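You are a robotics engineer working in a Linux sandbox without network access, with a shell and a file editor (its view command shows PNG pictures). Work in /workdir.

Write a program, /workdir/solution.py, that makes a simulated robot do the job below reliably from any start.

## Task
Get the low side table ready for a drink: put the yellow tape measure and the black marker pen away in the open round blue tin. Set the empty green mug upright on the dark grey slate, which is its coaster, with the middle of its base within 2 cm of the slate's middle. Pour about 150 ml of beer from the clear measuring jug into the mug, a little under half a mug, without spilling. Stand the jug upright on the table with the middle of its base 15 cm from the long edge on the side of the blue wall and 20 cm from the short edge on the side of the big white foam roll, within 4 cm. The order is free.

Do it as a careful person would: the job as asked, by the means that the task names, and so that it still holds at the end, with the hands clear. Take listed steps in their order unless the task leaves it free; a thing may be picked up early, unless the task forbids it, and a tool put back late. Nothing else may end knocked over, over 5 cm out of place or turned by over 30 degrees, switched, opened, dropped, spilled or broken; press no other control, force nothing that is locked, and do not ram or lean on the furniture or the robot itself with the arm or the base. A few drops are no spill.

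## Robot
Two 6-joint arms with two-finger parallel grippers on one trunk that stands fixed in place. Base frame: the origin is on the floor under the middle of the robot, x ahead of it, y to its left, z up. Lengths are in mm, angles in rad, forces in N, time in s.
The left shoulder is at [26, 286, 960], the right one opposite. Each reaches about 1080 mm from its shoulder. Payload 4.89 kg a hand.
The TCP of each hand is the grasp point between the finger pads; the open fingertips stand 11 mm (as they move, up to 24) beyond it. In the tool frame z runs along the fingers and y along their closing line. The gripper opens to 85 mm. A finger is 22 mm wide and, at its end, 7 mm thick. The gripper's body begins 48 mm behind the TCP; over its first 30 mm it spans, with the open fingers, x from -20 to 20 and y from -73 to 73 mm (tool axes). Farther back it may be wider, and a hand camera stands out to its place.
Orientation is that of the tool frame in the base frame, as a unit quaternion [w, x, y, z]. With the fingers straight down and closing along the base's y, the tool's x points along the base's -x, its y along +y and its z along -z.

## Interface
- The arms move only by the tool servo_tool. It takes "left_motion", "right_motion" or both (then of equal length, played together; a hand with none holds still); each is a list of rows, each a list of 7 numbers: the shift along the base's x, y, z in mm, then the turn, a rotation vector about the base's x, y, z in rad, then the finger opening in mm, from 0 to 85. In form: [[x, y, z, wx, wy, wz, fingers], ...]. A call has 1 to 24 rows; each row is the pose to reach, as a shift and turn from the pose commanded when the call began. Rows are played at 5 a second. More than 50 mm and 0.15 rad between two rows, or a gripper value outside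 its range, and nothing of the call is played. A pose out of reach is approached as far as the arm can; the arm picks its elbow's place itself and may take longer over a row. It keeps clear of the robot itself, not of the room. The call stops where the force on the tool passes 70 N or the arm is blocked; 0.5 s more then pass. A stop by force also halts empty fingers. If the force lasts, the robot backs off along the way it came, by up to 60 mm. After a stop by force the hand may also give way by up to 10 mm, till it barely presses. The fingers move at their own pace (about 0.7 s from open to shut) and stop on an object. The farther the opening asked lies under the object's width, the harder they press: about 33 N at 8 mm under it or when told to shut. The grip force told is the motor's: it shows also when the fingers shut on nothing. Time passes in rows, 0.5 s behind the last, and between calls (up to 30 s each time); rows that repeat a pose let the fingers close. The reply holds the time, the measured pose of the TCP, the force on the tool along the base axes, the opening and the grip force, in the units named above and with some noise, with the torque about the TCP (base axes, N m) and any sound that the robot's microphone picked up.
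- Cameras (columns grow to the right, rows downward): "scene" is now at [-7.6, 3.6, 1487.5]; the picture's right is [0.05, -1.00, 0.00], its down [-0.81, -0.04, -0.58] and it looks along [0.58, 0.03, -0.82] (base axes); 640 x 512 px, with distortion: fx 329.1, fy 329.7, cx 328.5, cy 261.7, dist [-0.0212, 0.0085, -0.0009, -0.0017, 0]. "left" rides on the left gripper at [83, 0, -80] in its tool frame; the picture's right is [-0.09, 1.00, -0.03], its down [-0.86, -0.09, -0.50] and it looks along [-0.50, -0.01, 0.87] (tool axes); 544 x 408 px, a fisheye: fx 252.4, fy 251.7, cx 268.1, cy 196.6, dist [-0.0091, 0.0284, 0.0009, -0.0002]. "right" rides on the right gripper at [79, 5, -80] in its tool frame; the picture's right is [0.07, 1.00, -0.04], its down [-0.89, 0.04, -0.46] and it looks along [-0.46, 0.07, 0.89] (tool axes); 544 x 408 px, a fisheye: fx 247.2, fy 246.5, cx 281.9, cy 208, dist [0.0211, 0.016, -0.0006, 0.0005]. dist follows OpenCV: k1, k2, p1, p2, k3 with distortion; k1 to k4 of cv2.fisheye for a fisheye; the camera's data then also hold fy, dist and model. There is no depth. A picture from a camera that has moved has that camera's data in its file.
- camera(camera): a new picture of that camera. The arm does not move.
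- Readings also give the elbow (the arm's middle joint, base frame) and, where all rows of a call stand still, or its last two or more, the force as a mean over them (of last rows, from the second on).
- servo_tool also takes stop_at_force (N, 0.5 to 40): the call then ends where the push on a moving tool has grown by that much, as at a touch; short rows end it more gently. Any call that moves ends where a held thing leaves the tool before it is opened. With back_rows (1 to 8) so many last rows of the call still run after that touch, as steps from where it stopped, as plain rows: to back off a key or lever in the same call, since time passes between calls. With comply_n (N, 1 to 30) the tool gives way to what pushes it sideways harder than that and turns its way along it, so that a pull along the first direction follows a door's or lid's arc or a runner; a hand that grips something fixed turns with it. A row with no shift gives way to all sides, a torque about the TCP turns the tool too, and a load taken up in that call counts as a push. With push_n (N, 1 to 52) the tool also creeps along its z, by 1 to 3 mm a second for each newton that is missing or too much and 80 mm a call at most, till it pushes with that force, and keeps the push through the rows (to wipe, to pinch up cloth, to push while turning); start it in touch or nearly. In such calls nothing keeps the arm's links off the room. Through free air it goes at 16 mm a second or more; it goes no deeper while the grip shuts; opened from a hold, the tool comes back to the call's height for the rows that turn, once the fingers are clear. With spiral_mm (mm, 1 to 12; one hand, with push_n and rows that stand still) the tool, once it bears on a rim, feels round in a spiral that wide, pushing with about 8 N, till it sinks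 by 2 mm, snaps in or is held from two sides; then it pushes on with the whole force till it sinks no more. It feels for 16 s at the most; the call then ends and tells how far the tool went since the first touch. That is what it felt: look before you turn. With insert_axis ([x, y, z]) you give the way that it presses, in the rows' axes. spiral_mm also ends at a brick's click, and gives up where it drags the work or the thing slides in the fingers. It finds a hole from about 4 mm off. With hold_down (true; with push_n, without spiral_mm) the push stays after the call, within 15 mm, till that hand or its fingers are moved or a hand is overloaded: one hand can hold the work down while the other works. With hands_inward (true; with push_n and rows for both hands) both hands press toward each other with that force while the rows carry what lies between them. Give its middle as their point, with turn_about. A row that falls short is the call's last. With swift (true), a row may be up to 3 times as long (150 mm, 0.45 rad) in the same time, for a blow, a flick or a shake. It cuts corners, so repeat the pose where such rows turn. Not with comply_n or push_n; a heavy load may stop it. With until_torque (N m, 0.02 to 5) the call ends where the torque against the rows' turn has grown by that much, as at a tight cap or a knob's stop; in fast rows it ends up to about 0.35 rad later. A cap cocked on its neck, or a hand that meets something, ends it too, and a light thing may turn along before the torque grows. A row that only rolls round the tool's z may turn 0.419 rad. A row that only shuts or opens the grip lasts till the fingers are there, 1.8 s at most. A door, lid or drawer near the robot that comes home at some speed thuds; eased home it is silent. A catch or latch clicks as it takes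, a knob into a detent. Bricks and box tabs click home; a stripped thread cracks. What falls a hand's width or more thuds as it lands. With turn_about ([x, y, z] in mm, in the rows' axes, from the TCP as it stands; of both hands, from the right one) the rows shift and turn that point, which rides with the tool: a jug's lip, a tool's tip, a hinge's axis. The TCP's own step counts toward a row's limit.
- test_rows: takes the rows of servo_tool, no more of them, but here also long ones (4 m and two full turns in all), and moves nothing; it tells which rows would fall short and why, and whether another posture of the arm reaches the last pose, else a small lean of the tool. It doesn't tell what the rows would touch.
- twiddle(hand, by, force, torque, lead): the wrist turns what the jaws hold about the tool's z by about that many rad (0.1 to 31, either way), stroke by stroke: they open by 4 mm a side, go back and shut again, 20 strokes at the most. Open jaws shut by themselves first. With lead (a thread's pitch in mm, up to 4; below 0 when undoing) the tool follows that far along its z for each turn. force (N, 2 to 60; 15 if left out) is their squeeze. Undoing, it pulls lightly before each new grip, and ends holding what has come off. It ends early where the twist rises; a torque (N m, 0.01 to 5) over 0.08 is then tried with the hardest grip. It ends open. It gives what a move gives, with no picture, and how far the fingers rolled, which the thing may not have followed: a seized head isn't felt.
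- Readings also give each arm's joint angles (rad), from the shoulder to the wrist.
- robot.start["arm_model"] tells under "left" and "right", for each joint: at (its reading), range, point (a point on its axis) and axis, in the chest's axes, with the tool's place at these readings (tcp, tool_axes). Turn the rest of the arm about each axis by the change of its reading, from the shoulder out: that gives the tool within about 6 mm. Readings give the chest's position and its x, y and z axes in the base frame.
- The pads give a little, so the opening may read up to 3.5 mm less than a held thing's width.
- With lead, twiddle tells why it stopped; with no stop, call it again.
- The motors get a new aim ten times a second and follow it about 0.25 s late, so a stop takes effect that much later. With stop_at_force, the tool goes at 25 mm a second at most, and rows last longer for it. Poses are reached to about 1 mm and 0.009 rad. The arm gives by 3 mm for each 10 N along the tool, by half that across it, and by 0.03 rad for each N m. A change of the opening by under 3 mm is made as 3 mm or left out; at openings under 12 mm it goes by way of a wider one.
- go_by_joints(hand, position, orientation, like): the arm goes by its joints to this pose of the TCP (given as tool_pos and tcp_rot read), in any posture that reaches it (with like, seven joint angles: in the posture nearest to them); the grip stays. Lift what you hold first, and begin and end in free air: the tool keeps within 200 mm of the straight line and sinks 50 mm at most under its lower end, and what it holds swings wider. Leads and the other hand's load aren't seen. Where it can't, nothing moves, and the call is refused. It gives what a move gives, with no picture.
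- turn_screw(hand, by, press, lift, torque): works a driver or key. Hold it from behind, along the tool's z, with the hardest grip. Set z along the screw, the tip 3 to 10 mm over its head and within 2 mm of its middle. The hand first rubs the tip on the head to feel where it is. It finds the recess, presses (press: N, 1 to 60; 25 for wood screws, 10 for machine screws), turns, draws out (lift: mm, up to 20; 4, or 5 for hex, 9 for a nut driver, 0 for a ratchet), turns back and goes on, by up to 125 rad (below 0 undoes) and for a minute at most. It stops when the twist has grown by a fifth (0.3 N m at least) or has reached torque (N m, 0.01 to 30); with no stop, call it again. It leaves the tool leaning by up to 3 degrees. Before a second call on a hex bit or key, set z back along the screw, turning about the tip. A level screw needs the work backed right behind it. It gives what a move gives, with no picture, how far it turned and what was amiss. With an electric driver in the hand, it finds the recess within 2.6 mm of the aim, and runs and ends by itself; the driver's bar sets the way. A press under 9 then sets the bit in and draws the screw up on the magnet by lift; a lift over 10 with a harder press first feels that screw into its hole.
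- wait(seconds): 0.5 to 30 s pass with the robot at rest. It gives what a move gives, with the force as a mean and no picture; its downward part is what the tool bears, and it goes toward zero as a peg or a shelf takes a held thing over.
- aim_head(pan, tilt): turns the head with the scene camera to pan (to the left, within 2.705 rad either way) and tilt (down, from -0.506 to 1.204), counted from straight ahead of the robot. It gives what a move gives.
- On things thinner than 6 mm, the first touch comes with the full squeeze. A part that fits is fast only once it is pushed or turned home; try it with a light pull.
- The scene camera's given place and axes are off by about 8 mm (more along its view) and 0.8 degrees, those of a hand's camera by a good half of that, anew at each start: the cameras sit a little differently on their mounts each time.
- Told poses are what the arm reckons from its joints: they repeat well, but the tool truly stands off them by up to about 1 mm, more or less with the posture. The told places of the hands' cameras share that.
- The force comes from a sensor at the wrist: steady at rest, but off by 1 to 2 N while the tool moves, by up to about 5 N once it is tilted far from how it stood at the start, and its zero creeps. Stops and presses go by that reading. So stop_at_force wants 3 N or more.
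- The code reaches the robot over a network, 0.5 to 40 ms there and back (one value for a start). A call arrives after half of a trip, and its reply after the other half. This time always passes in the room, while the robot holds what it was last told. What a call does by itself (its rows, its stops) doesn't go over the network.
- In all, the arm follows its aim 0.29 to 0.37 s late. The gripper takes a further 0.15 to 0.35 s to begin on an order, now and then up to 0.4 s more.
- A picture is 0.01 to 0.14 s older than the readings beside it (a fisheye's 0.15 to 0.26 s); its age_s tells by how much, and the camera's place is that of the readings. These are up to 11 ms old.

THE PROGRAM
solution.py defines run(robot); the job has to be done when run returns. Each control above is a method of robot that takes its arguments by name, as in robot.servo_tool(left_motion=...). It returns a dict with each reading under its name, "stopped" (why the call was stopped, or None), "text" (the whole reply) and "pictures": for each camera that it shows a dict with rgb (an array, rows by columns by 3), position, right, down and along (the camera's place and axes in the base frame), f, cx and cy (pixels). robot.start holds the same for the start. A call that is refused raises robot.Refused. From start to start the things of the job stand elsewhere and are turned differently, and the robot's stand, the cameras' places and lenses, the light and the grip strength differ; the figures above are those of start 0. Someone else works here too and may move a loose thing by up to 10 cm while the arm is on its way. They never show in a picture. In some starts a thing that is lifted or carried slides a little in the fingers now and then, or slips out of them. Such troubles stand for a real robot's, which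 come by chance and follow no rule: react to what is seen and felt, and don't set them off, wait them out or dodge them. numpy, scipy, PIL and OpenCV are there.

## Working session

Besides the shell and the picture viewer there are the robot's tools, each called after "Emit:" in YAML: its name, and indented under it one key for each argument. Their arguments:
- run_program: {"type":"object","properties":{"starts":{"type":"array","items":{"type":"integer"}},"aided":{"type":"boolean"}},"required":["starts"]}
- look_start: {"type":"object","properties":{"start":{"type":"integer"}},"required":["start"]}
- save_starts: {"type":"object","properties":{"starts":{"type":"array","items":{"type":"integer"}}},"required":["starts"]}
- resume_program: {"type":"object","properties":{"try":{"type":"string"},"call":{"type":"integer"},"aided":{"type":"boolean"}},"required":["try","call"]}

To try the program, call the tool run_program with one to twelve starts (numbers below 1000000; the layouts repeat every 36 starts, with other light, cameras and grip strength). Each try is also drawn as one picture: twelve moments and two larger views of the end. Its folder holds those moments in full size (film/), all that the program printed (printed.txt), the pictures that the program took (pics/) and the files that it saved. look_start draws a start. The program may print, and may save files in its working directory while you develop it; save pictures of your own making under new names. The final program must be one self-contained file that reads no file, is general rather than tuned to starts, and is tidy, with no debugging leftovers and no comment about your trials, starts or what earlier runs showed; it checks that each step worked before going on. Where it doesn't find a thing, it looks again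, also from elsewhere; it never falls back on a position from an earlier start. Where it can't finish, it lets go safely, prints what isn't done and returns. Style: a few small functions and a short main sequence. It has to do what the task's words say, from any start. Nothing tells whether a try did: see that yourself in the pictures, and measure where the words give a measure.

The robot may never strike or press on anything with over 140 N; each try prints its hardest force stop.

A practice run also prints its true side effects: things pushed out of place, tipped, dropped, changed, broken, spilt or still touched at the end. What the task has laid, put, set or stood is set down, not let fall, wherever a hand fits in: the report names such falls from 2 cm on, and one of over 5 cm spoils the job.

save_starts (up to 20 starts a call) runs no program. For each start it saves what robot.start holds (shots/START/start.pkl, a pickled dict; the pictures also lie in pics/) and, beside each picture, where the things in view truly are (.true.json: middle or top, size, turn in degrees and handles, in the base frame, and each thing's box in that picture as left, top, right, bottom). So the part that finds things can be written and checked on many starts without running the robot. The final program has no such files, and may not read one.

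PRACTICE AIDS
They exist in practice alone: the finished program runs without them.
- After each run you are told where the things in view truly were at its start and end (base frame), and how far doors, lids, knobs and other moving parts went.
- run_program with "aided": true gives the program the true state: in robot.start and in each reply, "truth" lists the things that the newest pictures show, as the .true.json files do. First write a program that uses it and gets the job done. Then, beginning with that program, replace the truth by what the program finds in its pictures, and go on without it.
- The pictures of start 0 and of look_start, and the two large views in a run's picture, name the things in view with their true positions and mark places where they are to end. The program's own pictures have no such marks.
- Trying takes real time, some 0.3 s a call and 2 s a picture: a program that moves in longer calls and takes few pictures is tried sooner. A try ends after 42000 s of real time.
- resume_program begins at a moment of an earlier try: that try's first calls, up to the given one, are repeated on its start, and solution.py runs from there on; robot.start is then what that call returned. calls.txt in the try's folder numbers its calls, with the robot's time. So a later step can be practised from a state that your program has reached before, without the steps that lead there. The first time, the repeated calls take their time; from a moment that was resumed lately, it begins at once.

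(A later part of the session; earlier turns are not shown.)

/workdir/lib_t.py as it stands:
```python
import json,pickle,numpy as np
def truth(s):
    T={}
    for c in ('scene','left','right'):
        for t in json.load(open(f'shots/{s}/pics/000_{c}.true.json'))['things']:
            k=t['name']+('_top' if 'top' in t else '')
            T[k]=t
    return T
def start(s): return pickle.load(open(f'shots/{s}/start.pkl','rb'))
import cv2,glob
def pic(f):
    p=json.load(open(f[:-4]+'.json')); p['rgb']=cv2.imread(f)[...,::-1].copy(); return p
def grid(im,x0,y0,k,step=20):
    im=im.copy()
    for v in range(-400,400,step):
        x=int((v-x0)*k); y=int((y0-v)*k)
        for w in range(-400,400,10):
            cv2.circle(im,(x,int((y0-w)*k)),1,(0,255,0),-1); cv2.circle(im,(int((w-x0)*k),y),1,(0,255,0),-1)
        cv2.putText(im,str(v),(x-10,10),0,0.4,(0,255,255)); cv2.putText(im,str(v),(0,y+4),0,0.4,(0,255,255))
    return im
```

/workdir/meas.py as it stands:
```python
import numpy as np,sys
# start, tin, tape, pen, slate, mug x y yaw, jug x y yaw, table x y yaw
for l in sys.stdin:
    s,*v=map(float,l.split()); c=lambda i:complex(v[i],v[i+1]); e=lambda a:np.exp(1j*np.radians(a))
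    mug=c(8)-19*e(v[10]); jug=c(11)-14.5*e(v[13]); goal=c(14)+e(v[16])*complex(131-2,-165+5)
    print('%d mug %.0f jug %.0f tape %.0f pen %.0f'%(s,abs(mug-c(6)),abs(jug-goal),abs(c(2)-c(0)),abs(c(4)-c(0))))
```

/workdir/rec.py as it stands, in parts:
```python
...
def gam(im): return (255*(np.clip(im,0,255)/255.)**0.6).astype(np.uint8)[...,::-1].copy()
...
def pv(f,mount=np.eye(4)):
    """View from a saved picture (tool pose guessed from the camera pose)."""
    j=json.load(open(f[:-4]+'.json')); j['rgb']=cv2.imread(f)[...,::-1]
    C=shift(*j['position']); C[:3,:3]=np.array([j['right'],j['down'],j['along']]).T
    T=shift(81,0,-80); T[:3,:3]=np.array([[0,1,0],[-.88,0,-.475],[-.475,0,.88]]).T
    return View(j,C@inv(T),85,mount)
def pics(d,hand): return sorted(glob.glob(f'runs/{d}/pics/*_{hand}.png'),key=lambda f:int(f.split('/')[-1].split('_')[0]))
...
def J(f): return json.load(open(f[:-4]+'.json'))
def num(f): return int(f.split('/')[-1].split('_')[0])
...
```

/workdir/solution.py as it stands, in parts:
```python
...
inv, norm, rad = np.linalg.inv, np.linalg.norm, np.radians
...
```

View /workdir/m.png

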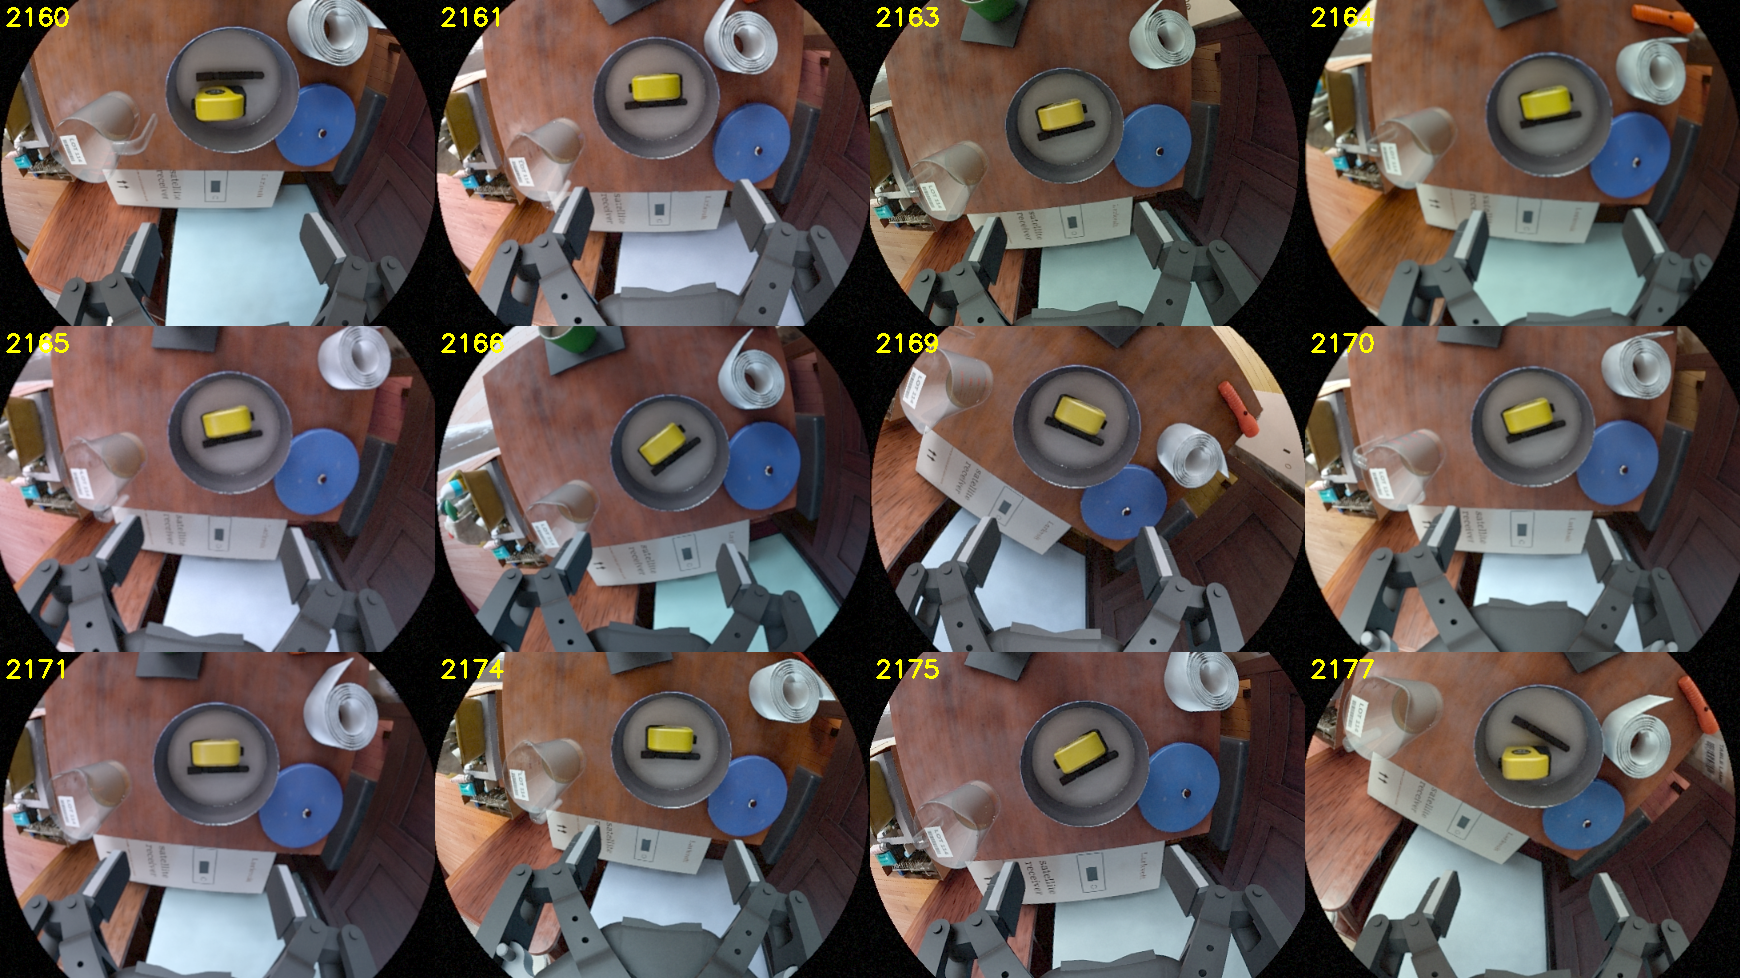

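View /workdir/runs/038_start2166/film.png

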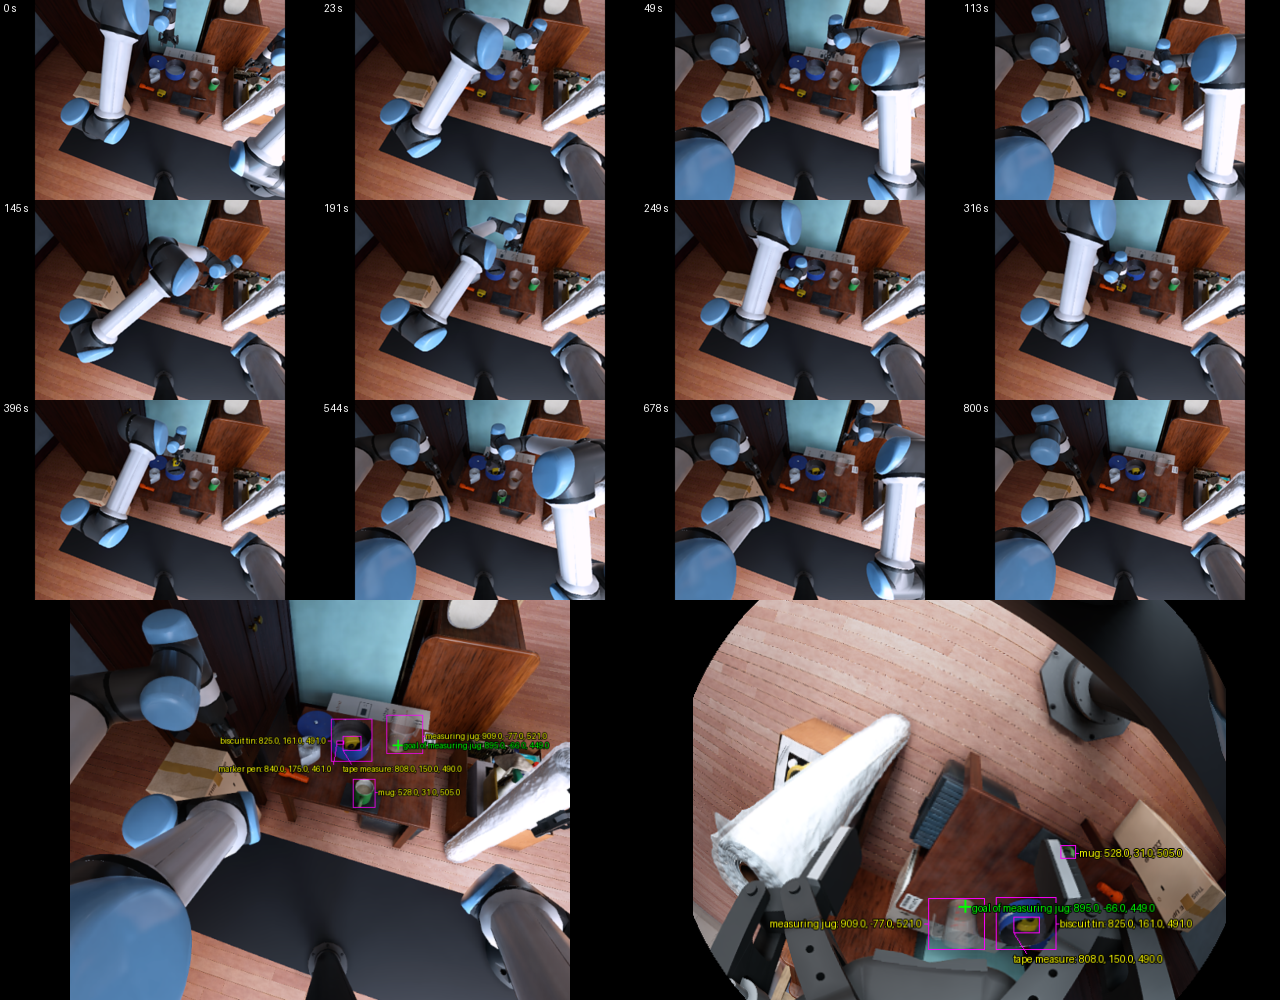

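Emit:
run_program:
  starts: [36019,36020,36024,36025,36027,36028,36029,36030,36032,36033,36034,36035]

```text
start 36019: the program ran to its end; ended at 629 s after 405 calls; force stops 0; side effects: none; picture: runs/039_start36019/film.png
truly, at the start (base frame, mm): tape measure middle [457.0, 142.0, 486.0], turned -60.0 degrees; biscuit tin middle [766.0, 113.0, 492.0], turned 2.0 degrees; marker pen middle [540.0, -172.0, 457.0], turned 2.0 degrees; mug middle [700.0, -42.0, 497.0], turned 2.0 degrees; slate top [493.0, -11.0, 458.0], turned 18.0 degrees; measuring jug middle [762.0, -185.0, 522.0], turned -2.0 degrees; low side table top [699.0, 40.0, 449.0], turned 2.0 degrees; plastic strip coil middle [583.0, 229.0, 488.0], turned -37.0 degrees; dark cabinet left door middle [706.0, 581.0, 836.0], turned to 0.0 degrees (shut 0.0, open 100.0); torch button middle [458.0, 314.0, 487.0], slid to -0.0 (shut 0.0, open 2.0); orange torch middle [455.0, 307.0, 469.0], turned 70.0 degrees; tape measure lock middle [435.0, 181.0, 489.0], slid to 0.1 (shut 0.0, open 8.0); marker cap middle [544.0, -220.0, 458.0], turned 2.0 degrees; lid middle [839.0, 315.0, 466.0], turned 2.0 degrees
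truly, at the end (base frame, mm): tape measure middle [752.0, 101.0, 490.0], turned -61.0 degrees; biscuit tin middle [766.0, 113.0, 492.0], turned 2.0 degrees; marker pen middle [780.0, 127.0, 461.0], turned 27.0 degrees; mug middle [479.0, -10.0, 506.0], turned -174.0 degrees; slate top [493.0, -11.0, 458.0], turned 18.0 degrees; measuring jug middle [848.0, -116.0, 522.0], turned -1.0 degrees; low side table top [699.0, 40.0, 449.0], turned 2.0 degrees; dark cabinet left door middle [706.0, 581.0, 836.0], turned to 0.0 degrees (shut 0.0, open 100.0)
truly, parts that move: dark cabinet left door turns from 0 (shut) to 100 (open) degrees: 0 at the start, 0 to 0 on the way, 0 at the end; torch button slides from 0 (shut) to 2 (open) mm: -0 at the start, -0 to -0 on the way, -0 at the end; tape measure lock slides from 0 (shut) to 8 (open) mm: 0.1 at the start, 0.1 to 0.1 on the way, 0.1 at the end; dark cabinet right door turns from 0 (shut) to 100 (open) degrees: 0 at the start, 0 to 0 on the way, 0 at the end; measuring tape slides from 0 (shut) to 204 (open) mm: -0 at the start, -0 to -0 on the way, -0 at the end; kitchen spray trigger turns from 0 (shut) to 19 (open) degrees: -0 at the start, -0 to -0 on the way, -0 at the end; tool case lid turns from 0 (shut) to 105 (open) degrees: -0 at the start, -0 to -0 on the way, -0 at the end
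about 145 ml of beer are poured
done: pour beer
done: stand jug aside
done: set mug on slate
done: put pen away
done: put tape away

start 36020: the program ran to its end; ended at 645 s after 407 calls; force stops 0; side effects: none; picture: runs/039_start36020/film.png
truly, at the start (base frame, mm): tape measure middle [469.0, 320.0, 481.0], turned -61.0 degrees; biscuit tin middle [803.0, 251.0, 486.0], turned 6.0 degrees; marker pen middle [596.0, -49.0, 452.0], turned 6.0 degrees; mug middle [597.0, -178.0, 491.0], turned 6.0 degrees; slate top [564.0, 131.0, 453.0], turned 63.0 degrees; measuring jug middle [806.0, -20.0, 516.0], turned 6.0 degrees; low side table top [741.0, 174.0, 444.0], turned 6.0 degrees; plastic strip coil middle [656.0, 389.0, 486.0], turned 59.0 degrees; dark cabinet left door middle [711.0, 714.0, 830.0], turned to 0.0 degrees (shut 0.0, open 100.0); torch button middle [500.0, 419.0, 481.0], slid to -0.0 (shut 0.0, open 2.0); lid middle [861.0, 458.0, 461.0], turned 6.0 degrees; orange torch middle [503.0, 413.0, 463.0], turned 117.0 degrees; packing foam roll middle [632.0, -503.0, 430.0], turned 6.0 degrees; tape measure lock middle [447.0, 359.0, 484.0], slid to 0.1 (shut 0.0, open 8.0); marker cap middle [603.0, -97.0, 452.0], turned 6.0 degrees; spray head middle [865.0, -535.0, 396.0], turned -158.0 degrees
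truly, at the end (base frame, mm): tape measure middle [786.0, 240.0, 485.0], turned -62.0 degrees; biscuit tin middle [803.0, 251.0, 486.0], turned 6.0 degrees; marker pen middle [817.0, 264.0, 456.0], turned 26.0 degrees; mug middle [548.0, 129.0, 500.0], turned -171.0 degrees; measuring jug middle [895.0, 16.0, 516.0], turned -54.0 degrees; low side table top [741.0, 174.0, 444.0], turned 6.0 degrees
truly, parts that move: dark cabinet left door turns from 0 (shut) to 100 (open) degrees: 0 at the start, 0 to 0 on the way, 0 at the end; torch button slides from 0 (shut) to 2 (open) mm: -0 at the start, -0 to -0 on the way, -0 at the end; tape measure lock slides from 0 (shut) to 8 (open) mm: 0.1 at the start, 0.1 to 0.1 on the way, 0.1 at the end; dark cabinet right door turns from 0 (shut) to 100 (open) degrees: 0 at the start, 0 to 0 on the way, 0 at the end; tool case lid turns from 0 (shut) to 105 (open) degrees: -0 at the start, -0 to -0 on the way, -0 at the end; measuring tape slides from 0 (shut) to 204 (open) mm: -0 at the start, -0 to -0 on the way, -0 at the end
about 137 ml of beer are poured
done: pour beer
done: stand jug aside
done: set mug on slate
done: put pen away
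done: put tape away

start 36024: the program ran to its end; ended at 755 s after 473 calls; force stops 0; side effects: none; picture: runs/039_start36024/film.png
truly, at the start (base frame, mm): tape measure middle [537.0, 227.0, 469.0], turned 102.0 degrees; biscuit tin middle [860.0, 122.0, 475.0], turned -1.0 degrees; marker pen middle [620.0, -152.0, 441.0], turned -1.0 degrees; mug middle [830.0, -279.0, 480.0], turned -1.0 degrees; slate top [617.0, 46.0, 441.0], turned -174.0 degrees; measuring jug middle [832.0, -148.0, 505.0], turned -1.0 degrees; low side table top [789.0, 53.0, 432.0], turned -1.0 degrees; tape measure lock middle [546.0, 183.0, 472.0], slid to 0.1 (shut 0.0, open 8.0); packing foam roll middle [604.0, -608.0, 444.0], turned -1.0 degrees; measuring tape middle [540.0, 214.0, 438.0], slid to -0.0 (shut 0.0, open 204.0); slate middle [617.0, 46.0, 437.0], turned -174.0 degrees; marker cap middle [622.0, -200.0, 441.0], turned 0.0 degrees
truly, at the end (base frame, mm): tape measure middle [838.0, 122.0, 473.0], turned 102.0 degrees; biscuit tin middle [860.0, 122.0, 475.0], turned -1.0 degrees; marker pen middle [877.0, 133.0, 445.0], turned 9.0 degrees; mug middle [599.0, 45.0, 489.0], turned -179.0 degrees; measuring jug middle [925.0, -121.0, 505.0], turned -61.0 degrees; low side table top [789.0, 53.0, 432.0], turned -1.0 degrees
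truly, parts that move: tape measure lock slides from 0 (shut) to 8 (open) mm: 0.1 at the start, 0.1 to 0.1 on the way, 0.1 at the end; measuring tape slides from 0 (shut) to 204 (open) mm: -0 at the start, -0 to -0 on the way, -0 at the end; torch button slides from 0 (shut) to 2 (open) mm: -0 at the start, -0 to -0 on the way, -0 at the end; dark cabinet left door turns from 0 (shut) to 100 (open) degrees: 0 at the start, 0 to 0 on the way, 0 at the end; dark cabinet right door turns from 0 (shut) to 100 (open) degrees: 0 at the start, 0 to 0 on the way, 0 at the end; tool case lid turns from 0 (shut) to 105 (open) degrees: -0 at the start, -0 to -0 on the way, -0 at the end; kitchen spray trigger turns from 0 (shut) to 19 (open) degrees: -0 at the start, -0 to -0 on the way, -0 at the end
pour beer: the mug has been moved
about 142 ml of beer are poured
done: pour beer
done: stand jug aside
done: set mug on slate
done: put pen away
done: put tape away

start 36025: the program ran to its end; ended at 650 s after 402 calls; force stops 0; side effects: none; picture: runs/039_start36025/film.png
truly, at the start (base frame, mm): tape measure middle [470.0, 230.0, 475.0], turned 71.0 degrees; biscuit tin middle [782.0, 169.0, 480.0], turned 2.0 degrees; marker pen middle [554.0, -114.0, 446.0], turned 2.0 degrees; mug middle [661.0, -240.0, 485.0], turned 2.0 degrees; slate top [528.0, 26.0, 447.0], turned -11.0 degrees; measuring jug middle [809.0, -162.0, 510.0], turned -89.0 degrees; low side table top [714.0, 97.0, 438.0], turned 2.0 degrees; plastic strip coil middle [632.0, 305.0, 478.0], turned 48.0 degrees; tape measure lock middle [456.0, 188.0, 478.0], slid to 0.1 (shut 0.0, open 8.0); torch button middle [486.0, 384.0, 475.0], slid to -0.0 (shut 0.0, open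 2.0); measuring tape middle [466.0, 217.0, 443.0], slid to -0.0 (shut 0.0, open 204.0); orange torch middle [487.0, 378.0, 457.0], turned 93.0 degrees; dark cabinet left door middle [724.0, 638.0, 824.0], turned to 0.0 degrees (shut 0.0, open 100.0); packing foam roll middle [556.0, -571.0, 427.0], turned 2.0 degrees; slate middle [528.0, 26.0, 442.0], turned -11.0 degrees
truly, at the end (base frame, mm): tape measure middle [761.0, 168.0, 479.0], turned 102.0 degrees; biscuit tin middle [782.0, 169.0, 480.0], turned 2.0 degrees; marker pen middle [798.0, 181.0, 450.0], turned 10.0 degrees; mug middle [510.0, 25.0, 494.0], turned 180.0 degrees; measuring jug middle [847.0, -75.0, 510.0], turned -90.0 degrees; low side table top [714.0, 97.0, 438.0], turned 2.0 degrees
truly, parts that move: tape measure lock slides from 0 (shut) to 8 (open) mm: 0.1 at the start, 0.1 to 0.1 on the way, 0.1 at the end; torch button slides from 0 (shut) to 2 (open) mm: -0 at the start, -0 to -0 on the way, -0 at the end; measuring tape slides from 0 (shut) to 204 (open) mm: -0 at the start, -0 to -0 on the way, -0 at the end; dark cabinet left door turns from 0 (shut) to 100 (open) degrees: 0 at the start, 0 to 0 on the way, 0 at the end; dark cabinet right door turns from 0 (shut) to 100 (open) degrees: 0 at the start, 0 to 0 on the way, 0 at the end; kitchen spray trigger turns from 0 (shut) to 19 (open) degrees: -0 at the start, -0 to -0 on the way, -0 at the end
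about 156 ml of beer are poured
done: pour beer
done: stand jug aside
done: set mug on slate
done: put pen away
done: put tape away

start 36027: the program ran to its end; ended at 640 s after 401 calls; force stops 0; side effects: none; picture: runs/039_start36027/film.png
truly, at the start (base frame, mm): tape measure middle [639.0, 101.0, 485.0], turned -34.0 degrees; biscuit tin middle [814.0, 69.0, 490.0], turned -4.0 degrees; marker pen middle [559.0, -190.0, 456.0], turned -4.0 degrees; mug middle [748.0, -326.0, 495.0], turned -4.0 degrees; slate top [568.0, -13.0, 457.0], turned 12.0 degrees; measuring jug middle [771.0, -199.0, 520.0], turned -4.0 degrees; low side table top [740.0, 4.0, 448.0], turned -4.0 degrees; packing foam roll middle [517.0, -645.0, 462.0], turned -4.0 degrees; plastic strip coil middle [689.0, 241.0, 486.0], turned -30.0 degrees; tape measure lock middle [602.0, 126.0, 488.0], slid to 0.1 (shut 0.0, open 8.0); dark cabinet left door middle [803.0, 542.0, 834.0], turned to 0.0 degrees (shut 0.0, open 100.0); torch button middle [562.0, 280.0, 485.0], slid to -0.0 (shut 0.0, open 2.0); marker cap middle [558.0, -239.0, 456.0], turned -4.0 degrees; orange torch middle [565.0, 274.0, 467.0], turned 122.0 degrees
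truly, at the end (base frame, mm): tape measure middle [799.0, 56.0, 489.0], turned -64.0 degrees; biscuit tin middle [814.0, 69.0, 490.0], turned -4.0 degrees; marker pen middle [830.0, 80.0, 460.0], turned 24.0 degrees; mug middle [553.0, -13.0, 504.0], turned -179.0 degrees; slate top [568.0, -13.0, 457.0], turned 12.0 degrees; measuring jug middle [873.0, -168.0, 520.0], turned -5.0 degrees; low side table top [740.0, 4.0, 448.0], turned -4.0 degrees
truly, parts that move: tape measure lock slides from 0 (shut) to 8 (open) mm: 0.1 at the start, 0.1 to 0.1 on the way, 0.1 at the end; dark cabinet left door turns from 0 (shut) to 100 (open) degrees: 0 at the start, 0 to 0 on the way, 0 at the end; torch button slides from 0 (shut) to 2 (open) mm: -0 at the start, -0 to -0 on the way, -0 at the end; dark cabinet right door turns from 0 (shut) to 100 (open) degrees: 0 at the start, 0 to 0 on the way, 0 at the end; measuring tape slides from 0 (shut) to 204 (open) mm: -0 at the start, -0 to -0 on the way, -0 at the end; tool case lid turns from 0 (shut) to 105 (open) degrees: -0 at the start, -0 to -0 on the way, -0 at the end; kitchen spray trigger turns from 0 (shut) to 19 (open) degrees: -0 at the start, -0 to -0 on the way, -0 at the end
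about 159 ml of beer are poured
done: pour beer
done: stand jug aside
done: set mug on slate
done: put pen away
done: put tape away

start 36028: the program ran to its end; ended at 667 s after 429 calls; force stops 0; side effects: none; picture: runs/039_start36028/film.png
truly, at the start (base frame, mm): tape measure middle [480.0, 34.0, 469.0], turned -48.0 degrees; biscuit tin middle [775.0, 42.0, 474.0], turned -2.0 degrees; marker pen middle [526.0, -224.0, 440.0], turned -2.0 degrees; mug middle [653.0, -354.0, 479.0], turned -2.0 degrees; slate top [492.0, -91.0, 441.0], turned 3.0 degrees; measuring jug middle [741.0, -195.0, 504.0], turned -14.0 degrees; low side table top [702.0, -25.0, 432.0], turned -2.0 degrees; marker cap middle [526.0, -272.0, 440.0], turned -2.0 degrees; plastic strip coil middle [633.0, 253.0, 469.0], turned 35.0 degrees; tape measure lock middle [450.0, 66.0, 472.0], slid to 0.1 (shut 0.0, open 8.0); slate middle [492.0, -91.0, 436.0], turned 3.0 degrees; lid middle [863.0, 238.0, 449.0], turned -2.0 degrees; packing foam roll middle [494.0, -679.0, 448.0], turned -2.0 degrees; torch button middle [472.0, 298.0, 469.0], slid to -0.0 (shut 0.0, open 2.0); orange torch middle [469.0, 292.0, 452.0], turned 65.0 degrees
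truly, at the end (base frame, mm): tape measure middle [754.0, 35.0, 473.0], turned -77.0 degrees; biscuit tin middle [775.0, 42.0, 474.0], turned -2.0 degrees; marker pen middle [790.0, 50.0, 444.0], turned 10.0 degrees; mug middle [476.0, -91.0, 488.0], turned 180.0 degrees; slate top [492.0, -91.0, 441.0], turned 3.0 degrees; measuring jug middle [838.0, -194.0, 504.0], turned -14.0 degrees; low side table top [702.0, -25.0, 432.0], turned -2.0 degrees
truly, parts that move: tape measure lock slides from 0 (shut) to 8 (open) mm: 0.1 at the start, 0.1 to 0.1 on the way, 0.1 at the end; torch button slides from 0 (shut) to 2 (open) mm: -0 at the start, -0 to -0 on the way, -0 at the end; dark cabinet left door turns from 0 (shut) to 100 (open) degrees: 0 at the start, 0 to 0 on the way, 0 at the end; dark cabinet right door turns from 0 (shut) to 100 (open) degrees: 0 at the start, 0 to 0 on the way, 0 at the end; measuring tape slides from 0 (shut) to 204 (open) mm: -0 at the start, -0 to -0 on the way, -0 at the end; tool case lid turns from 0 (shut) to 105 (open) degrees: -0 at the start, -0 to -0 on the way, -0 at the end; kitchen spray trigger turns from 0 (shut) to 19 (open) degrees: -0 at the start, -0 to -0 on the way, -0 at the end
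set mug on slate: the fingers met something over the mug
about 154 ml of beer are poured
done: pour beer
done: stand jug aside
done: set mug on slate
done: put pen away
done: put tape away

start 36029: the program ran to its end; ended at 751 s after 452 calls; force stops 0; side effects: none; picture: runs/039_start36029/film.png
truly, at the start (base frame, mm): tape measure middle [636.0, 230.0, 481.0], turned -156.0 degrees; biscuit tin middle [837.0, 210.0, 486.0], turned 5.0 degrees; marker pen middle [624.0, -85.0, 452.0], turned 5.0 degrees; mug middle [632.0, -204.0, 491.0], turned 5.0 degrees; slate top [587.0, 83.0, 453.0], turned 178.0 degrees; measuring jug middle [832.0, -56.0, 516.0], turned 114.0 degrees; low side table top [773.0, 134.0, 444.0], turned 5.0 degrees; plastic strip coil middle [701.0, 397.0, 480.0], turned 19.0 degrees; slate middle [587.0, 83.0, 448.0], turned 178.0 degrees; torch button middle [531.0, 441.0, 481.0], slid to -0.0 (shut 0.0, open 2.0); orange torch middle [527.0, 436.0, 463.0], turned 47.0 degrees; packing foam roll middle [650.0, -541.0, 435.0], turned 5.0 degrees
truly, at the end (base frame, mm): tape measure middle [816.0, 203.0, 485.0], turned 115.0 degrees; biscuit tin middle [837.0, 210.0, 486.0], turned 5.0 degrees; marker pen middle [852.0, 219.0, 456.0], turned 23.0 degrees; mug middle [569.0, 81.0, 500.0], turned -174.0 degrees; slate top [587.0, 83.0, 453.0], turned 178.0 degrees; measuring jug middle [901.0, -26.0, 516.0], turned -153.0 degrees; low side table top [773.0, 134.0, 444.0], turned 5.0 degrees
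truly, parts that move: torch button slides from 0 (shut) to 2 (open) mm: -0 at the start, -0 to -0 on the way, -0 at the end; tape measure lock slides from 0 (shut) to 8 (open) mm: 0.1 at the start, 0.1 to 0.1 on the way, 0.1 at the end; dark cabinet left door turns from 0 (shut) to 100 (open) degrees: 0 at the start, 0 to 0 on the way, 0 at the end; dark cabinet right door turns from 0 (shut) to 100 (open) degrees: 0 at the start, 0 to 0 on the way, 0 at the end; measuring tape slides from 0 (shut) to 204 (open) mm: -0 at the start, -0 to -0 on the way, -0 at the end; tool case lid turns from 0 (shut) to 105 (open) degrees: -0 at the start, -0 to -0 on the way, -0 at the end; kitchen spray trigger turns from 0 (shut) to 19 (open) degrees: -0 at the start, -0 to -0 on the way, -0 at the end
put tape away: the tape measure has been moved
about 152 ml of beer are poured
done: pour beer
done: stand jug aside
done: set mug on slate
done: put pen away
done: put tape away

start 36030: the program ran to its end; ended at 801 s after 469 calls; force stops 0; side effects: none; picture: runs/039_start36030/film.png
truly, at the start (base frame, mm): tape measure middle [530.0, 129.0, 477.0], turned -105.0 degrees; biscuit tin middle [833.0, 71.0, 482.0], turned -3.0 degrees; marker pen middle [580.0, -191.0, 448.0], turned -3.0 degrees; mug middle [631.0, -310.0, 487.0], turned -3.0 degrees; slate top [601.0, -37.0, 449.0], turned 14.0 degrees; measuring jug middle [941.0, -201.0, 512.0], turned 160.0 degrees; low side table top [759.0, 5.0, 440.0], turned -3.0 degrees; dark cabinet left door middle [817.0, 543.0, 826.0], turned to 0.0 degrees (shut 0.0, open 100.0); plastic strip coil middle [678.0, 235.0, 477.0], turned -19.0 degrees; marker cap middle [579.0, -240.0, 448.0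], turned -3.0 degrees; tape measure lock middle [542.0, 172.0, 480.0], slid to 0.1 (shut 0.0, open 8.0); torch button middle [552.0, 305.0, 477.0], slid to -0.0 (shut 0.0, open 2.0); orange torch middle [555.0, 299.0, 459.0], turned 115.0 degrees; packing foam roll middle [542.0, -646.0, 436.0], turned -3.0 degrees; lid middle [924.0, 266.0, 456.0], turned -3.0 degrees
truly, at the end (base frame, mm): tape measure middle [813.0, 61.0, 481.0], turned -73.0 degrees; biscuit tin middle [833.0, 71.0, 482.0], turned -3.0 degrees; marker pen middle [849.0, 80.0, 452.0], turned -161.0 degrees; mug middle [586.0, -37.0, 496.0], turned 175.0 degrees; slate top [601.0, -37.0, 449.0], turned 14.0 degrees; measuring jug middle [864.0, -157.0, 512.0], turned 162.0 degrees; low side table top [759.0, 5.0, 440.0], turned -3.0 degrees
truly, parts that move: dark cabinet left door turns from 0 (shut) to 100 (open) degrees: 0 at the start, 0 to 0 on the way, 0 at the end; tape measure lock slides from 0 (shut) to 8 (open) mm: 0.1 at the start, 0.1 to 0.1 on the way, 0.1 at the end; torch button slides from 0 (shut) to 2 (open) mm: -0 at the start, -0 to -0 on the way, -0 at the end; dark cabinet right door turns from 0 (shut) to 100 (open) degrees: 0 at the start, 0 to 0 on the way, 0 at the end; measuring tape slides from 0 (shut) to 204 (open) mm: -0 at the start, -0 to -0 on the way, -0 at the end; tool case lid turns from 0 (shut) to 105 (open) degrees: -0 at the start, -0 to -0 on the way, -0 at the end; receiver carton flap turns from 0 (shut) to 150 (open) degrees: 15.9 at the start, 15.9 to 15.9 on the way, 15.9 at the end
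put pen away: the marker pen has left the fingers
set mug on slate: the mug has been moved
about 151 ml of beer are poured
done: pour beer
done: stand jug aside
done: set mug on slate
done: put pen away
done: put tape away

start 36032: the program ran to its end; ended at 662 s after 406 calls; force stops 0; side effects: none; picture: runs/039_start36032/film.png
truly, at the start (base frame, mm): tape measure middle [478.0, 267.0, 484.0], turned 124.0 degrees; biscuit tin middle [800.0, 195.0, 489.0], turned 3.0 degrees; marker pen middle [576.0, -92.0, 455.0], turned 3.0 degrees; mug middle [789.0, -14.0, 494.0], turned 3.0 degrees; slate top [555.0, 119.0, 456.0], turned 33.0 degrees; measuring jug middle [829.0, -169.0, 519.0], turned -84.0 degrees; low side table top [734.0, 122.0, 447.0], turned 3.0 degrees; tape measure lock middle [504.0, 230.0, 487.0], slid to 0.1 (shut 0.0, open 8.0); plastic strip coil middle [662.0, 354.0, 487.0], turned 47.0 degrees; marker cap middle [581.0, -140.0, 455.0], turned 3.0 degrees; orange torch middle [543.0, 390.0, 467.0], turned 52.0 degrees; measuring tape middle [486.0, 256.0, 453.0], slid to -0.0 (shut 0.0, open 204.0); slate middle [555.0, 119.0, 451.0], turned 33.0 degrees; packing foam roll middle [586.0, -548.0, 463.0], turned 3.0 degrees; dark cabinet left door middle [735.0, 663.0, 833.0], turned to 0.0 degrees (shut 0.0, open 100.0)
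truly, at the end (base frame, mm): tape measure middle [780.0, 187.0, 488.0], turned 123.0 degrees; biscuit tin middle [800.0, 195.0, 489.0], turned 3.0 degrees; marker pen middle [812.0, 210.0, 459.0], turned 31.0 degrees; mug middle [537.0, 116.0, 503.0], turned -178.0 degrees; slate top [555.0, 119.0, 456.0], turned 33.0 degrees; measuring jug middle [872.0, -46.0, 519.0], turned -86.0 degrees; low side table top [734.0, 122.0, 447.0], turned 3.0 degrees
truly, parts that move: tape measure lock slides from 0 (shut) to 8 (open) mm: 0.1 at the start, 0.1 to 0.1 on the way, 0.1 at the end; measuring tape slides from 0 (shut) to 204 (open) mm: -0 at the start, -0 to -0 on the way, -0 at the end; dark cabinet left door turns from 0 (shut) to 100 (open) degrees: 0 at the start, 0 to 0 on the way, 0 at the end; dark cabinet right door turns from 0 (shut) to 100 (open) degrees: 0 at the start, 0 to 0 on the way, 0 at the end; torch button slides from 0 (shut) to 2 (open) mm: -0 at the start, -0 to -0 on the way, -0 at the end; kitchen spray trigger turns from 0 (shut) to 19 (open) degrees: -0 at the start, -0 to -0 on the way, -0 at the end; tool case lid turns from 0 (shut) to 105 (open) degrees: -0 at the start, -0 to -0 on the way, -0 at the end
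about 151 ml of beer are poured
done: pour beer
done: stand jug aside
done: set mug on slate
done: put pen away
done: put tape away

start 36033: the program ran to its end; ended at 631 s after 401 calls; force stops 0; side effects: none; picture: runs/039_start36033/film.png
truly, at the start (base frame, mm): tape measure middle [601.0, 70.0, 485.0], turned -50.0 degrees; biscuit tin middle [949.0, -32.0, 490.0], turned 171.0 degrees; marker pen middle [573.0, -253.0, 456.0], turned -6.0 degrees; mug middle [627.0, -380.0, 495.0], turned -6.0 degrees; slate top [608.0, -122.0, 457.0], turned -1.0 degrees; measuring jug middle [784.0, -270.0, 520.0], turned -6.0 degrees; low side table top [761.0, -66.0, 448.0], turned -6.0 degrees; tape measure lock middle [573.0, 104.0, 488.0], slid to 0.1 (shut 0.0, open 8.0); plastic strip coil middle [699.0, 153.0, 484.0], turned -29.0 degrees; slate middle [608.0, -122.0, 452.0], turned -1.0 degrees; torch button middle [571.0, 222.0, 485.0], slid to -0.0 (shut 0.0, open 2.0); orange torch middle [567.0, 216.0, 467.0], turned 61.0 degrees; marker cap middle [570.0, -301.0, 456.0], turned -6.0 degrees; packing foam roll middle [512.0, -705.0, 439.0], turned -6.0 degrees
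truly, at the end (base frame, mm): tape measure middle [928.0, -18.0, 489.0], turned -141.0 degrees; biscuit tin middle [949.0, -32.0, 490.0], turned 171.0 degrees; marker pen middle [957.0, -45.0, 460.0], turned -53.0 degrees; mug middle [591.0, -120.0, 504.0], turned 177.0 degrees; slate top [608.0, -122.0, 457.0], turned -1.0 degrees; measuring jug middle [887.0, -239.0, 520.0], turned -7.0 degrees; low side table top [761.0, -66.0, 448.0], turned -6.0 degrees
truly, parts that move: tape measure lock slides from 0 (shut) to 8 (open) mm: 0.1 at the start, 0.1 to 0.1 on the way, 0.1 at the end; torch button slides from 0 (shut) to 2 (open) mm: -0 at the start, -0 to -0 on the way, -0 at the end; dark cabinet left door turns from 0 (shut) to 100 (open) degrees: 0 at the start, 0 to 0 on the way, 0 at the end; tool case lid turns from 0 (shut) to 105 (open) degrees: -0 at the start, -0 to -0 on the way, -0 at the end; receiver carton flap turns from 0 (shut) to 150 (open) degrees: 15.9 at the start, 15.9 to 15.9 on the way, 15.9 at the end; kitchen spray trigger turns from 0 (shut) to 19 (open) degrees: -0 at the start, -0 to -0 on the way, -0 at the end
about 150 ml of beer are poured
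done: pour beer
done: stand jug aside
done: set mug on slate
done: put pen away
done: put tape away

start 36034: the program ran to its end; ended at 723 s after 433 calls; force stops 0; side effects: none; picture: runs/039_start36034/film.png
truly, at the start (base frame, mm): tape measure middle [479.0, 301.0, 482.0], turned -60.0 degrees; biscuit tin middle [817.0, 251.0, 487.0], turned 6.0 degrees; marker pen middle [610.0, -49.0, 453.0], turned 6.0 degrees; mug middle [698.0, 22.0, 492.0], turned 6.0 degrees; slate top [573.0, 164.0, 454.0], turned -92.0 degrees; measuring jug middle [869.0, -41.0, 517.0], turned 98.0 degrees; low side table top [755.0, 174.0, 445.0], turned 6.0 degrees; plastic strip coil middle [664.0, 395.0, 481.0], turned 11.0 degrees; dark cabinet left door middle [725.0, 715.0, 831.0], turned to 0.0 degrees (shut 0.0, open 100.0); torch button middle [491.0, 459.0, 482.0], slid to -0.0 (shut 0.0, open 2.0); tape measure lock middle [457.0, 340.0, 485.0], slid to 0.1 (shut 0.0, open 8.0); orange torch middle [493.0, 452.0, 464.0], turned 104.0 degrees; marker cap middle [618.0, -96.0, 453.0], turned 6.0 degrees; slate middle [573.0, 164.0, 449.0], turned -92.0 degrees
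truly, at the end (base frame, mm): tape measure middle [800.0, 238.0, 486.0], turned -61.0 degrees; biscuit tin middle [817.0, 251.0, 487.0], turned 6.0 degrees; marker pen middle [828.0, 266.0, 457.0], turned 26.0 degrees; mug middle [556.0, 160.0, 501.0], turned -175.0 degrees; measuring jug middle [903.0, 14.0, 517.0], turned -78.0 degrees; low side table top [755.0, 174.0, 445.0], turned 6.0 degrees
truly, parts that move: dark cabinet left door turns from 0 (shut) to 100 (open) degrees: 0 at the start, 0 to 0 on the way, 0 at the end; torch button slides from 0 (shut) to 2 (open) mm: -0 at the start, -0 to -0 on the way, -0 at the end; tape measure lock slides from 0 (shut) to 8 (open) mm: 0.1 at the start, 0.1 to 0.1 on the way, 0.1 at the end; dark cabinet right door turns from 0 (shut) to 100 (open) degrees: 0 at the start, 0 to 0 on the way, 0 at the end; tool case lid turns from 0 (shut) to 105 (open) degrees: -0 at the start, -0 to -0 on the way, -0 at the end; measuring tape slides from 0 (shut) to 204 (open) mm: -0 at the start, -0 to -0 on the way, -0 at the end; kitchen spray trigger turns from 0 (shut) to 19 (open) degrees: -0 at the start, -0 to -0 on the way, -0 at the end
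about 147 ml of beer are poured
done: pour beer
done: stand jug aside
done: set mug on slate
done: put pen away
done: put tape away

start 36035: the program ran to its end; ended at 657 s after 403 calls; force stops 0; side effects: none; picture: runs/039_start36035/film.png
truly, at the start (base frame, mm): tape measure middle [447.0, 252.0, 470.0], turned -38.0 degrees; biscuit tin middle [773.0, 195.0, 476.0], turned 6.0 degrees; marker pen middle [568.0, -106.0, 441.0], turned 6.0 degrees; mug middle [835.0, -183.0, 481.0], turned 6.0 degrees; slate top [464.0, 65.0, 442.0], turned -66.0 degrees; measuring jug middle [770.0, -50.0, 506.0], turned 16.0 degrees; low side table top [711.0, 118.0, 433.0], turned 6.0 degrees; plastic strip coil middle [605.0, 375.0, 472.0], turned -22.0 degrees; torch button middle [514.0, 356.0, 471.0], slid to -0.0 (shut 0.0, open 2.0); orange torch middle [516.0, 349.0, 453.0], turned 102.0 degrees; tape measure lock middle [412.0, 279.0, 473.0], slid to 0.1 (shut 0.0, open 8.0); dark cabinet left door middle [677.0, 658.0, 820.0], turned to 0.0 degrees (shut 0.0, open 100.0); marker cap middle [576.0, -154.0, 442.0], turned 7.0 degrees; packing foam roll middle [608.0, -560.0, 440.0], turned 6.0 degrees; slate middle [464.0, 65.0, 438.0], turned -66.0 degrees
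truly, at the end (base frame, mm): tape measure middle [754.0, 187.0, 474.0], turned -71.0 degrees; biscuit tin middle [773.0, 195.0, 476.0], turned 6.0 degrees; marker pen middle [789.0, 208.0, 445.0], turned 17.0 degrees; mug middle [450.0, 62.0, 490.0], turned -171.0 degrees; slate top [464.0, 65.0, 442.0], turned -66.0 degrees; measuring jug middle [873.0, -32.0, 506.0], turned -14.0 degrees; low side table top [711.0, 118.0, 433.0], turned 6.0 degrees
truly, parts that move: torch button slides from 0 (shut) to 2 (open) mm: -0 at the start, -0 to -0 on the way, -0 at the end; tape measure lock slides from 0 (shut) to 8 (open) mm: 0.1 at the start, 0.1 to 0.1 on the way, 0.1 at the end; dark cabinet left door turns from 0 (shut) to 100 (open) degrees: 0 at the start, 0 to 0 on the way, 0 at the end; dark cabinet right door turns from 0 (shut) to 100 (open) degrees: 0 at the start, 0 to 0 on the way, 0 at the end; measuring tape slides from 0 (shut) to 204 (open) mm: -0 at the start, -0 to -0 on the way, -0 at the end; tool case lid turns from 0 (shut) to 105 (open) degrees: -0 at the start, -0 to -0 on the way, -0 at the end; kitchen spray trigger turns from 0 (shut) to 19 (open) degrees: -0 at the start, -0 to -0 on the way, -0 at the end
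about 143 ml of beer are poured
done: pour beer
done: stand jug aside
done: set mug on slate
done: put pen away
done: put tape away
```

```bash
cd /workdir && cmp solution.py sol_037.py && echo same && grep -nE "open\(|pickle|truth|imwrite|imread|TODO|sleep" solution.py; awk 'length>120' solution.py; wc -l solution.py; python3 meas.py <<'E'
36019 766 113 752 101 780 127 493 -11 479 -10 -174 848 -116 -1 699 40 2
36020 803 251 786 240 817 264 564 131 548 129 -171 895 16 -54 741 174 6
36024 860 122 838 122 877 133 617 46 599 45 -179 925 -121 -61 789 53 -1
36025 782 169 761 168 798 181 528 26 510 25 180 847 -75 -90 714 97 2
36027 814 69 799 56 830 80 568 -13 553 -13 -179 873 -168 -5 740 4 -4
36028 775 42 754 35 790 50 492 -91 476 -91 180 838 -194 -14 702 -25 -2
36029 837 210 816 203 852 219 587 83 569 81 -174 901 -26 -153 773 134 5
36030 833 71 813 61 849 80 601 -37 586 -37 175 864 -157 162 759 5 -3
36032 800 195 780 187 812 210 555 119 537 116 -178 872 -46 -86 734 122 3
36033 949 -32 928 -18 957 -45 608 -122 591 -120 177 887 -239 -7 761 -66 -6
36034 817 251 800 238 828 266 573 164 556 160 -175 903 14 -78 755 174 6
36035 773 195 754 187 789 208 464 65 450 62 -171 873 -32 -14 711 118 6
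1826 844 95 826 83 858 107 612 13 593 12 180 887 -152 -105 770 28 -3
1813 851 129 828 122 865 135 654 39 637 37 -177 895 -99 177 781 59 0
1442 853 8 872 25 837 8 631 -70 615 -70 178 890 -241 -95 778 -56 -5
2176 779 42 754 38 792 52 479 25 462 24 176 815 -209 -89 702 -21 -6
E
cat > t.py <<'E'
from rec import *
def near(d,xy,zmax):
    return [f for f in sorted(pics(d,'left')+pics(d,'right'),key=num) if J(f)['position'][2]<zmax and norm(np.array(J(f)['position'][:2])-xy)<190]
def im(f):
    a=cv2.resize(gam(cv2.imread(f)[...,::-1].astype(float)),None,fx=.75,fy=.75); cv2.putText(a,f.split('/')[1][9:]+' #%d z%d'%(num(f),J(f)['position'][2]),(5,22),0,.7,(0,255,255),2); return a
A=near('039_start36028',[634,-354],700); B=near('039_start36030',[580,-191],680)
print([num(f) for f in A],[num(f) for f in B])
C=[]
for d in ('039_start36020','039_start36028','039_start36030','039_start36027'):
    m={'20':[564,131],'28':[492,-91],'30':[601,-37],'27':[568,-13]}[d[-2:]]
    C.append([f for f in sorted(pics(d,'left')+pics(d,'right'),key=num) if norm(np.array(J(f)['position'][:2])-m)<70][-1])
pad=lambda L:(L+L[-1:]*4)[:4]
cv2.imwrite('m.png',np.vstack([np.hstack([im(f) for f in pad(L)]) for L in (A,B,C)]))
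E
OMP_NUM_THREADS=1 python3 t.py
```

```text
same
1041 solution.py
36019 mug 6 jug 0 tape 18 pen 20
36020 mug 3 jug 1 tape 20 pen 19
36024 mug 1 jug 3 tape 22 pen 20
36025 mug 1 jug 3 tape 21 pen 20
36027 mug 4 jug 2 tape 20 pen 19
36028 mug 3 jug 2 tape 22 pen 17
36029 mug 1 jug 5 tape 22 pen 17
36030 mug 4 jug 2 tape 22 pen 18
36032 mug 3 jug 1 tape 22 pen 19
36033 mug 2 jug 1 tape 25 pen 15
36034 mug 3 jug 0 tape 21 pen 19
36035 mug 5 jug 3 tape 21 pen 21
1826 mug 1 jug 1 tape 22 pen 18
1813 mug 2 jug 1 tape 24 pen 15
1442 mug 3 jug 1 tape 25 pen 16
2176 mug 3 jug 1 tape 25 pen 16
[207, 238, 242, 245, 247, 249, 326, 329, 331, 333, 335, 336, 344, 346, 348, 350, 352] [69, 74, 108, 113, 248, 272, 277, 280, 282, 284, 288, 290, 379, 381, 384, 386, 388, 390]
```

View /workdir/m.png

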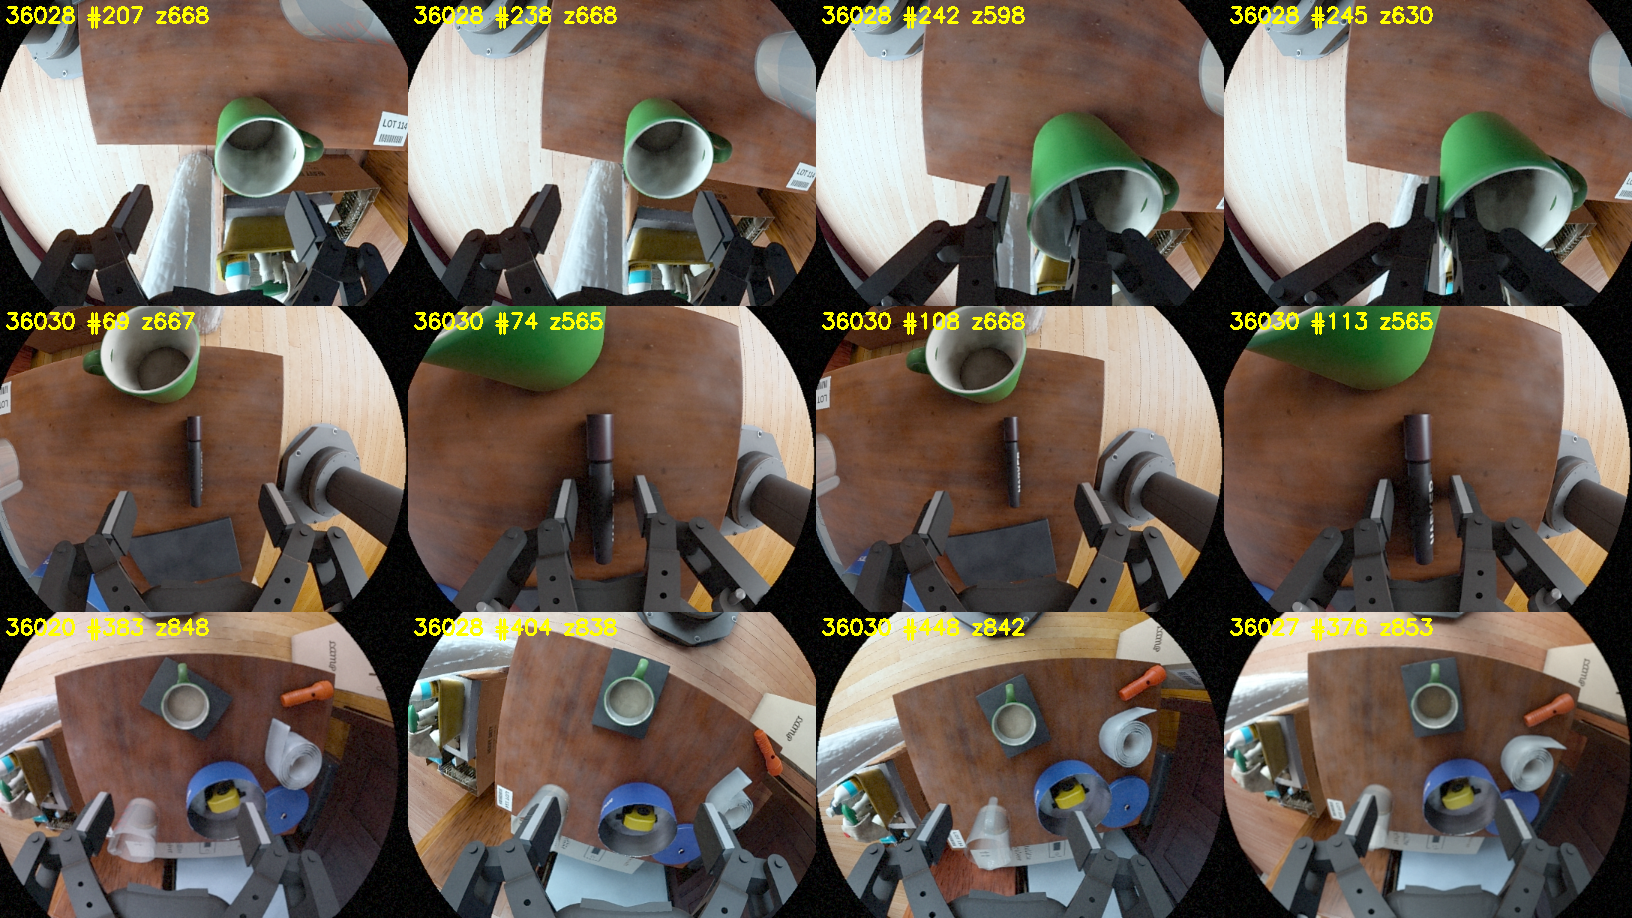

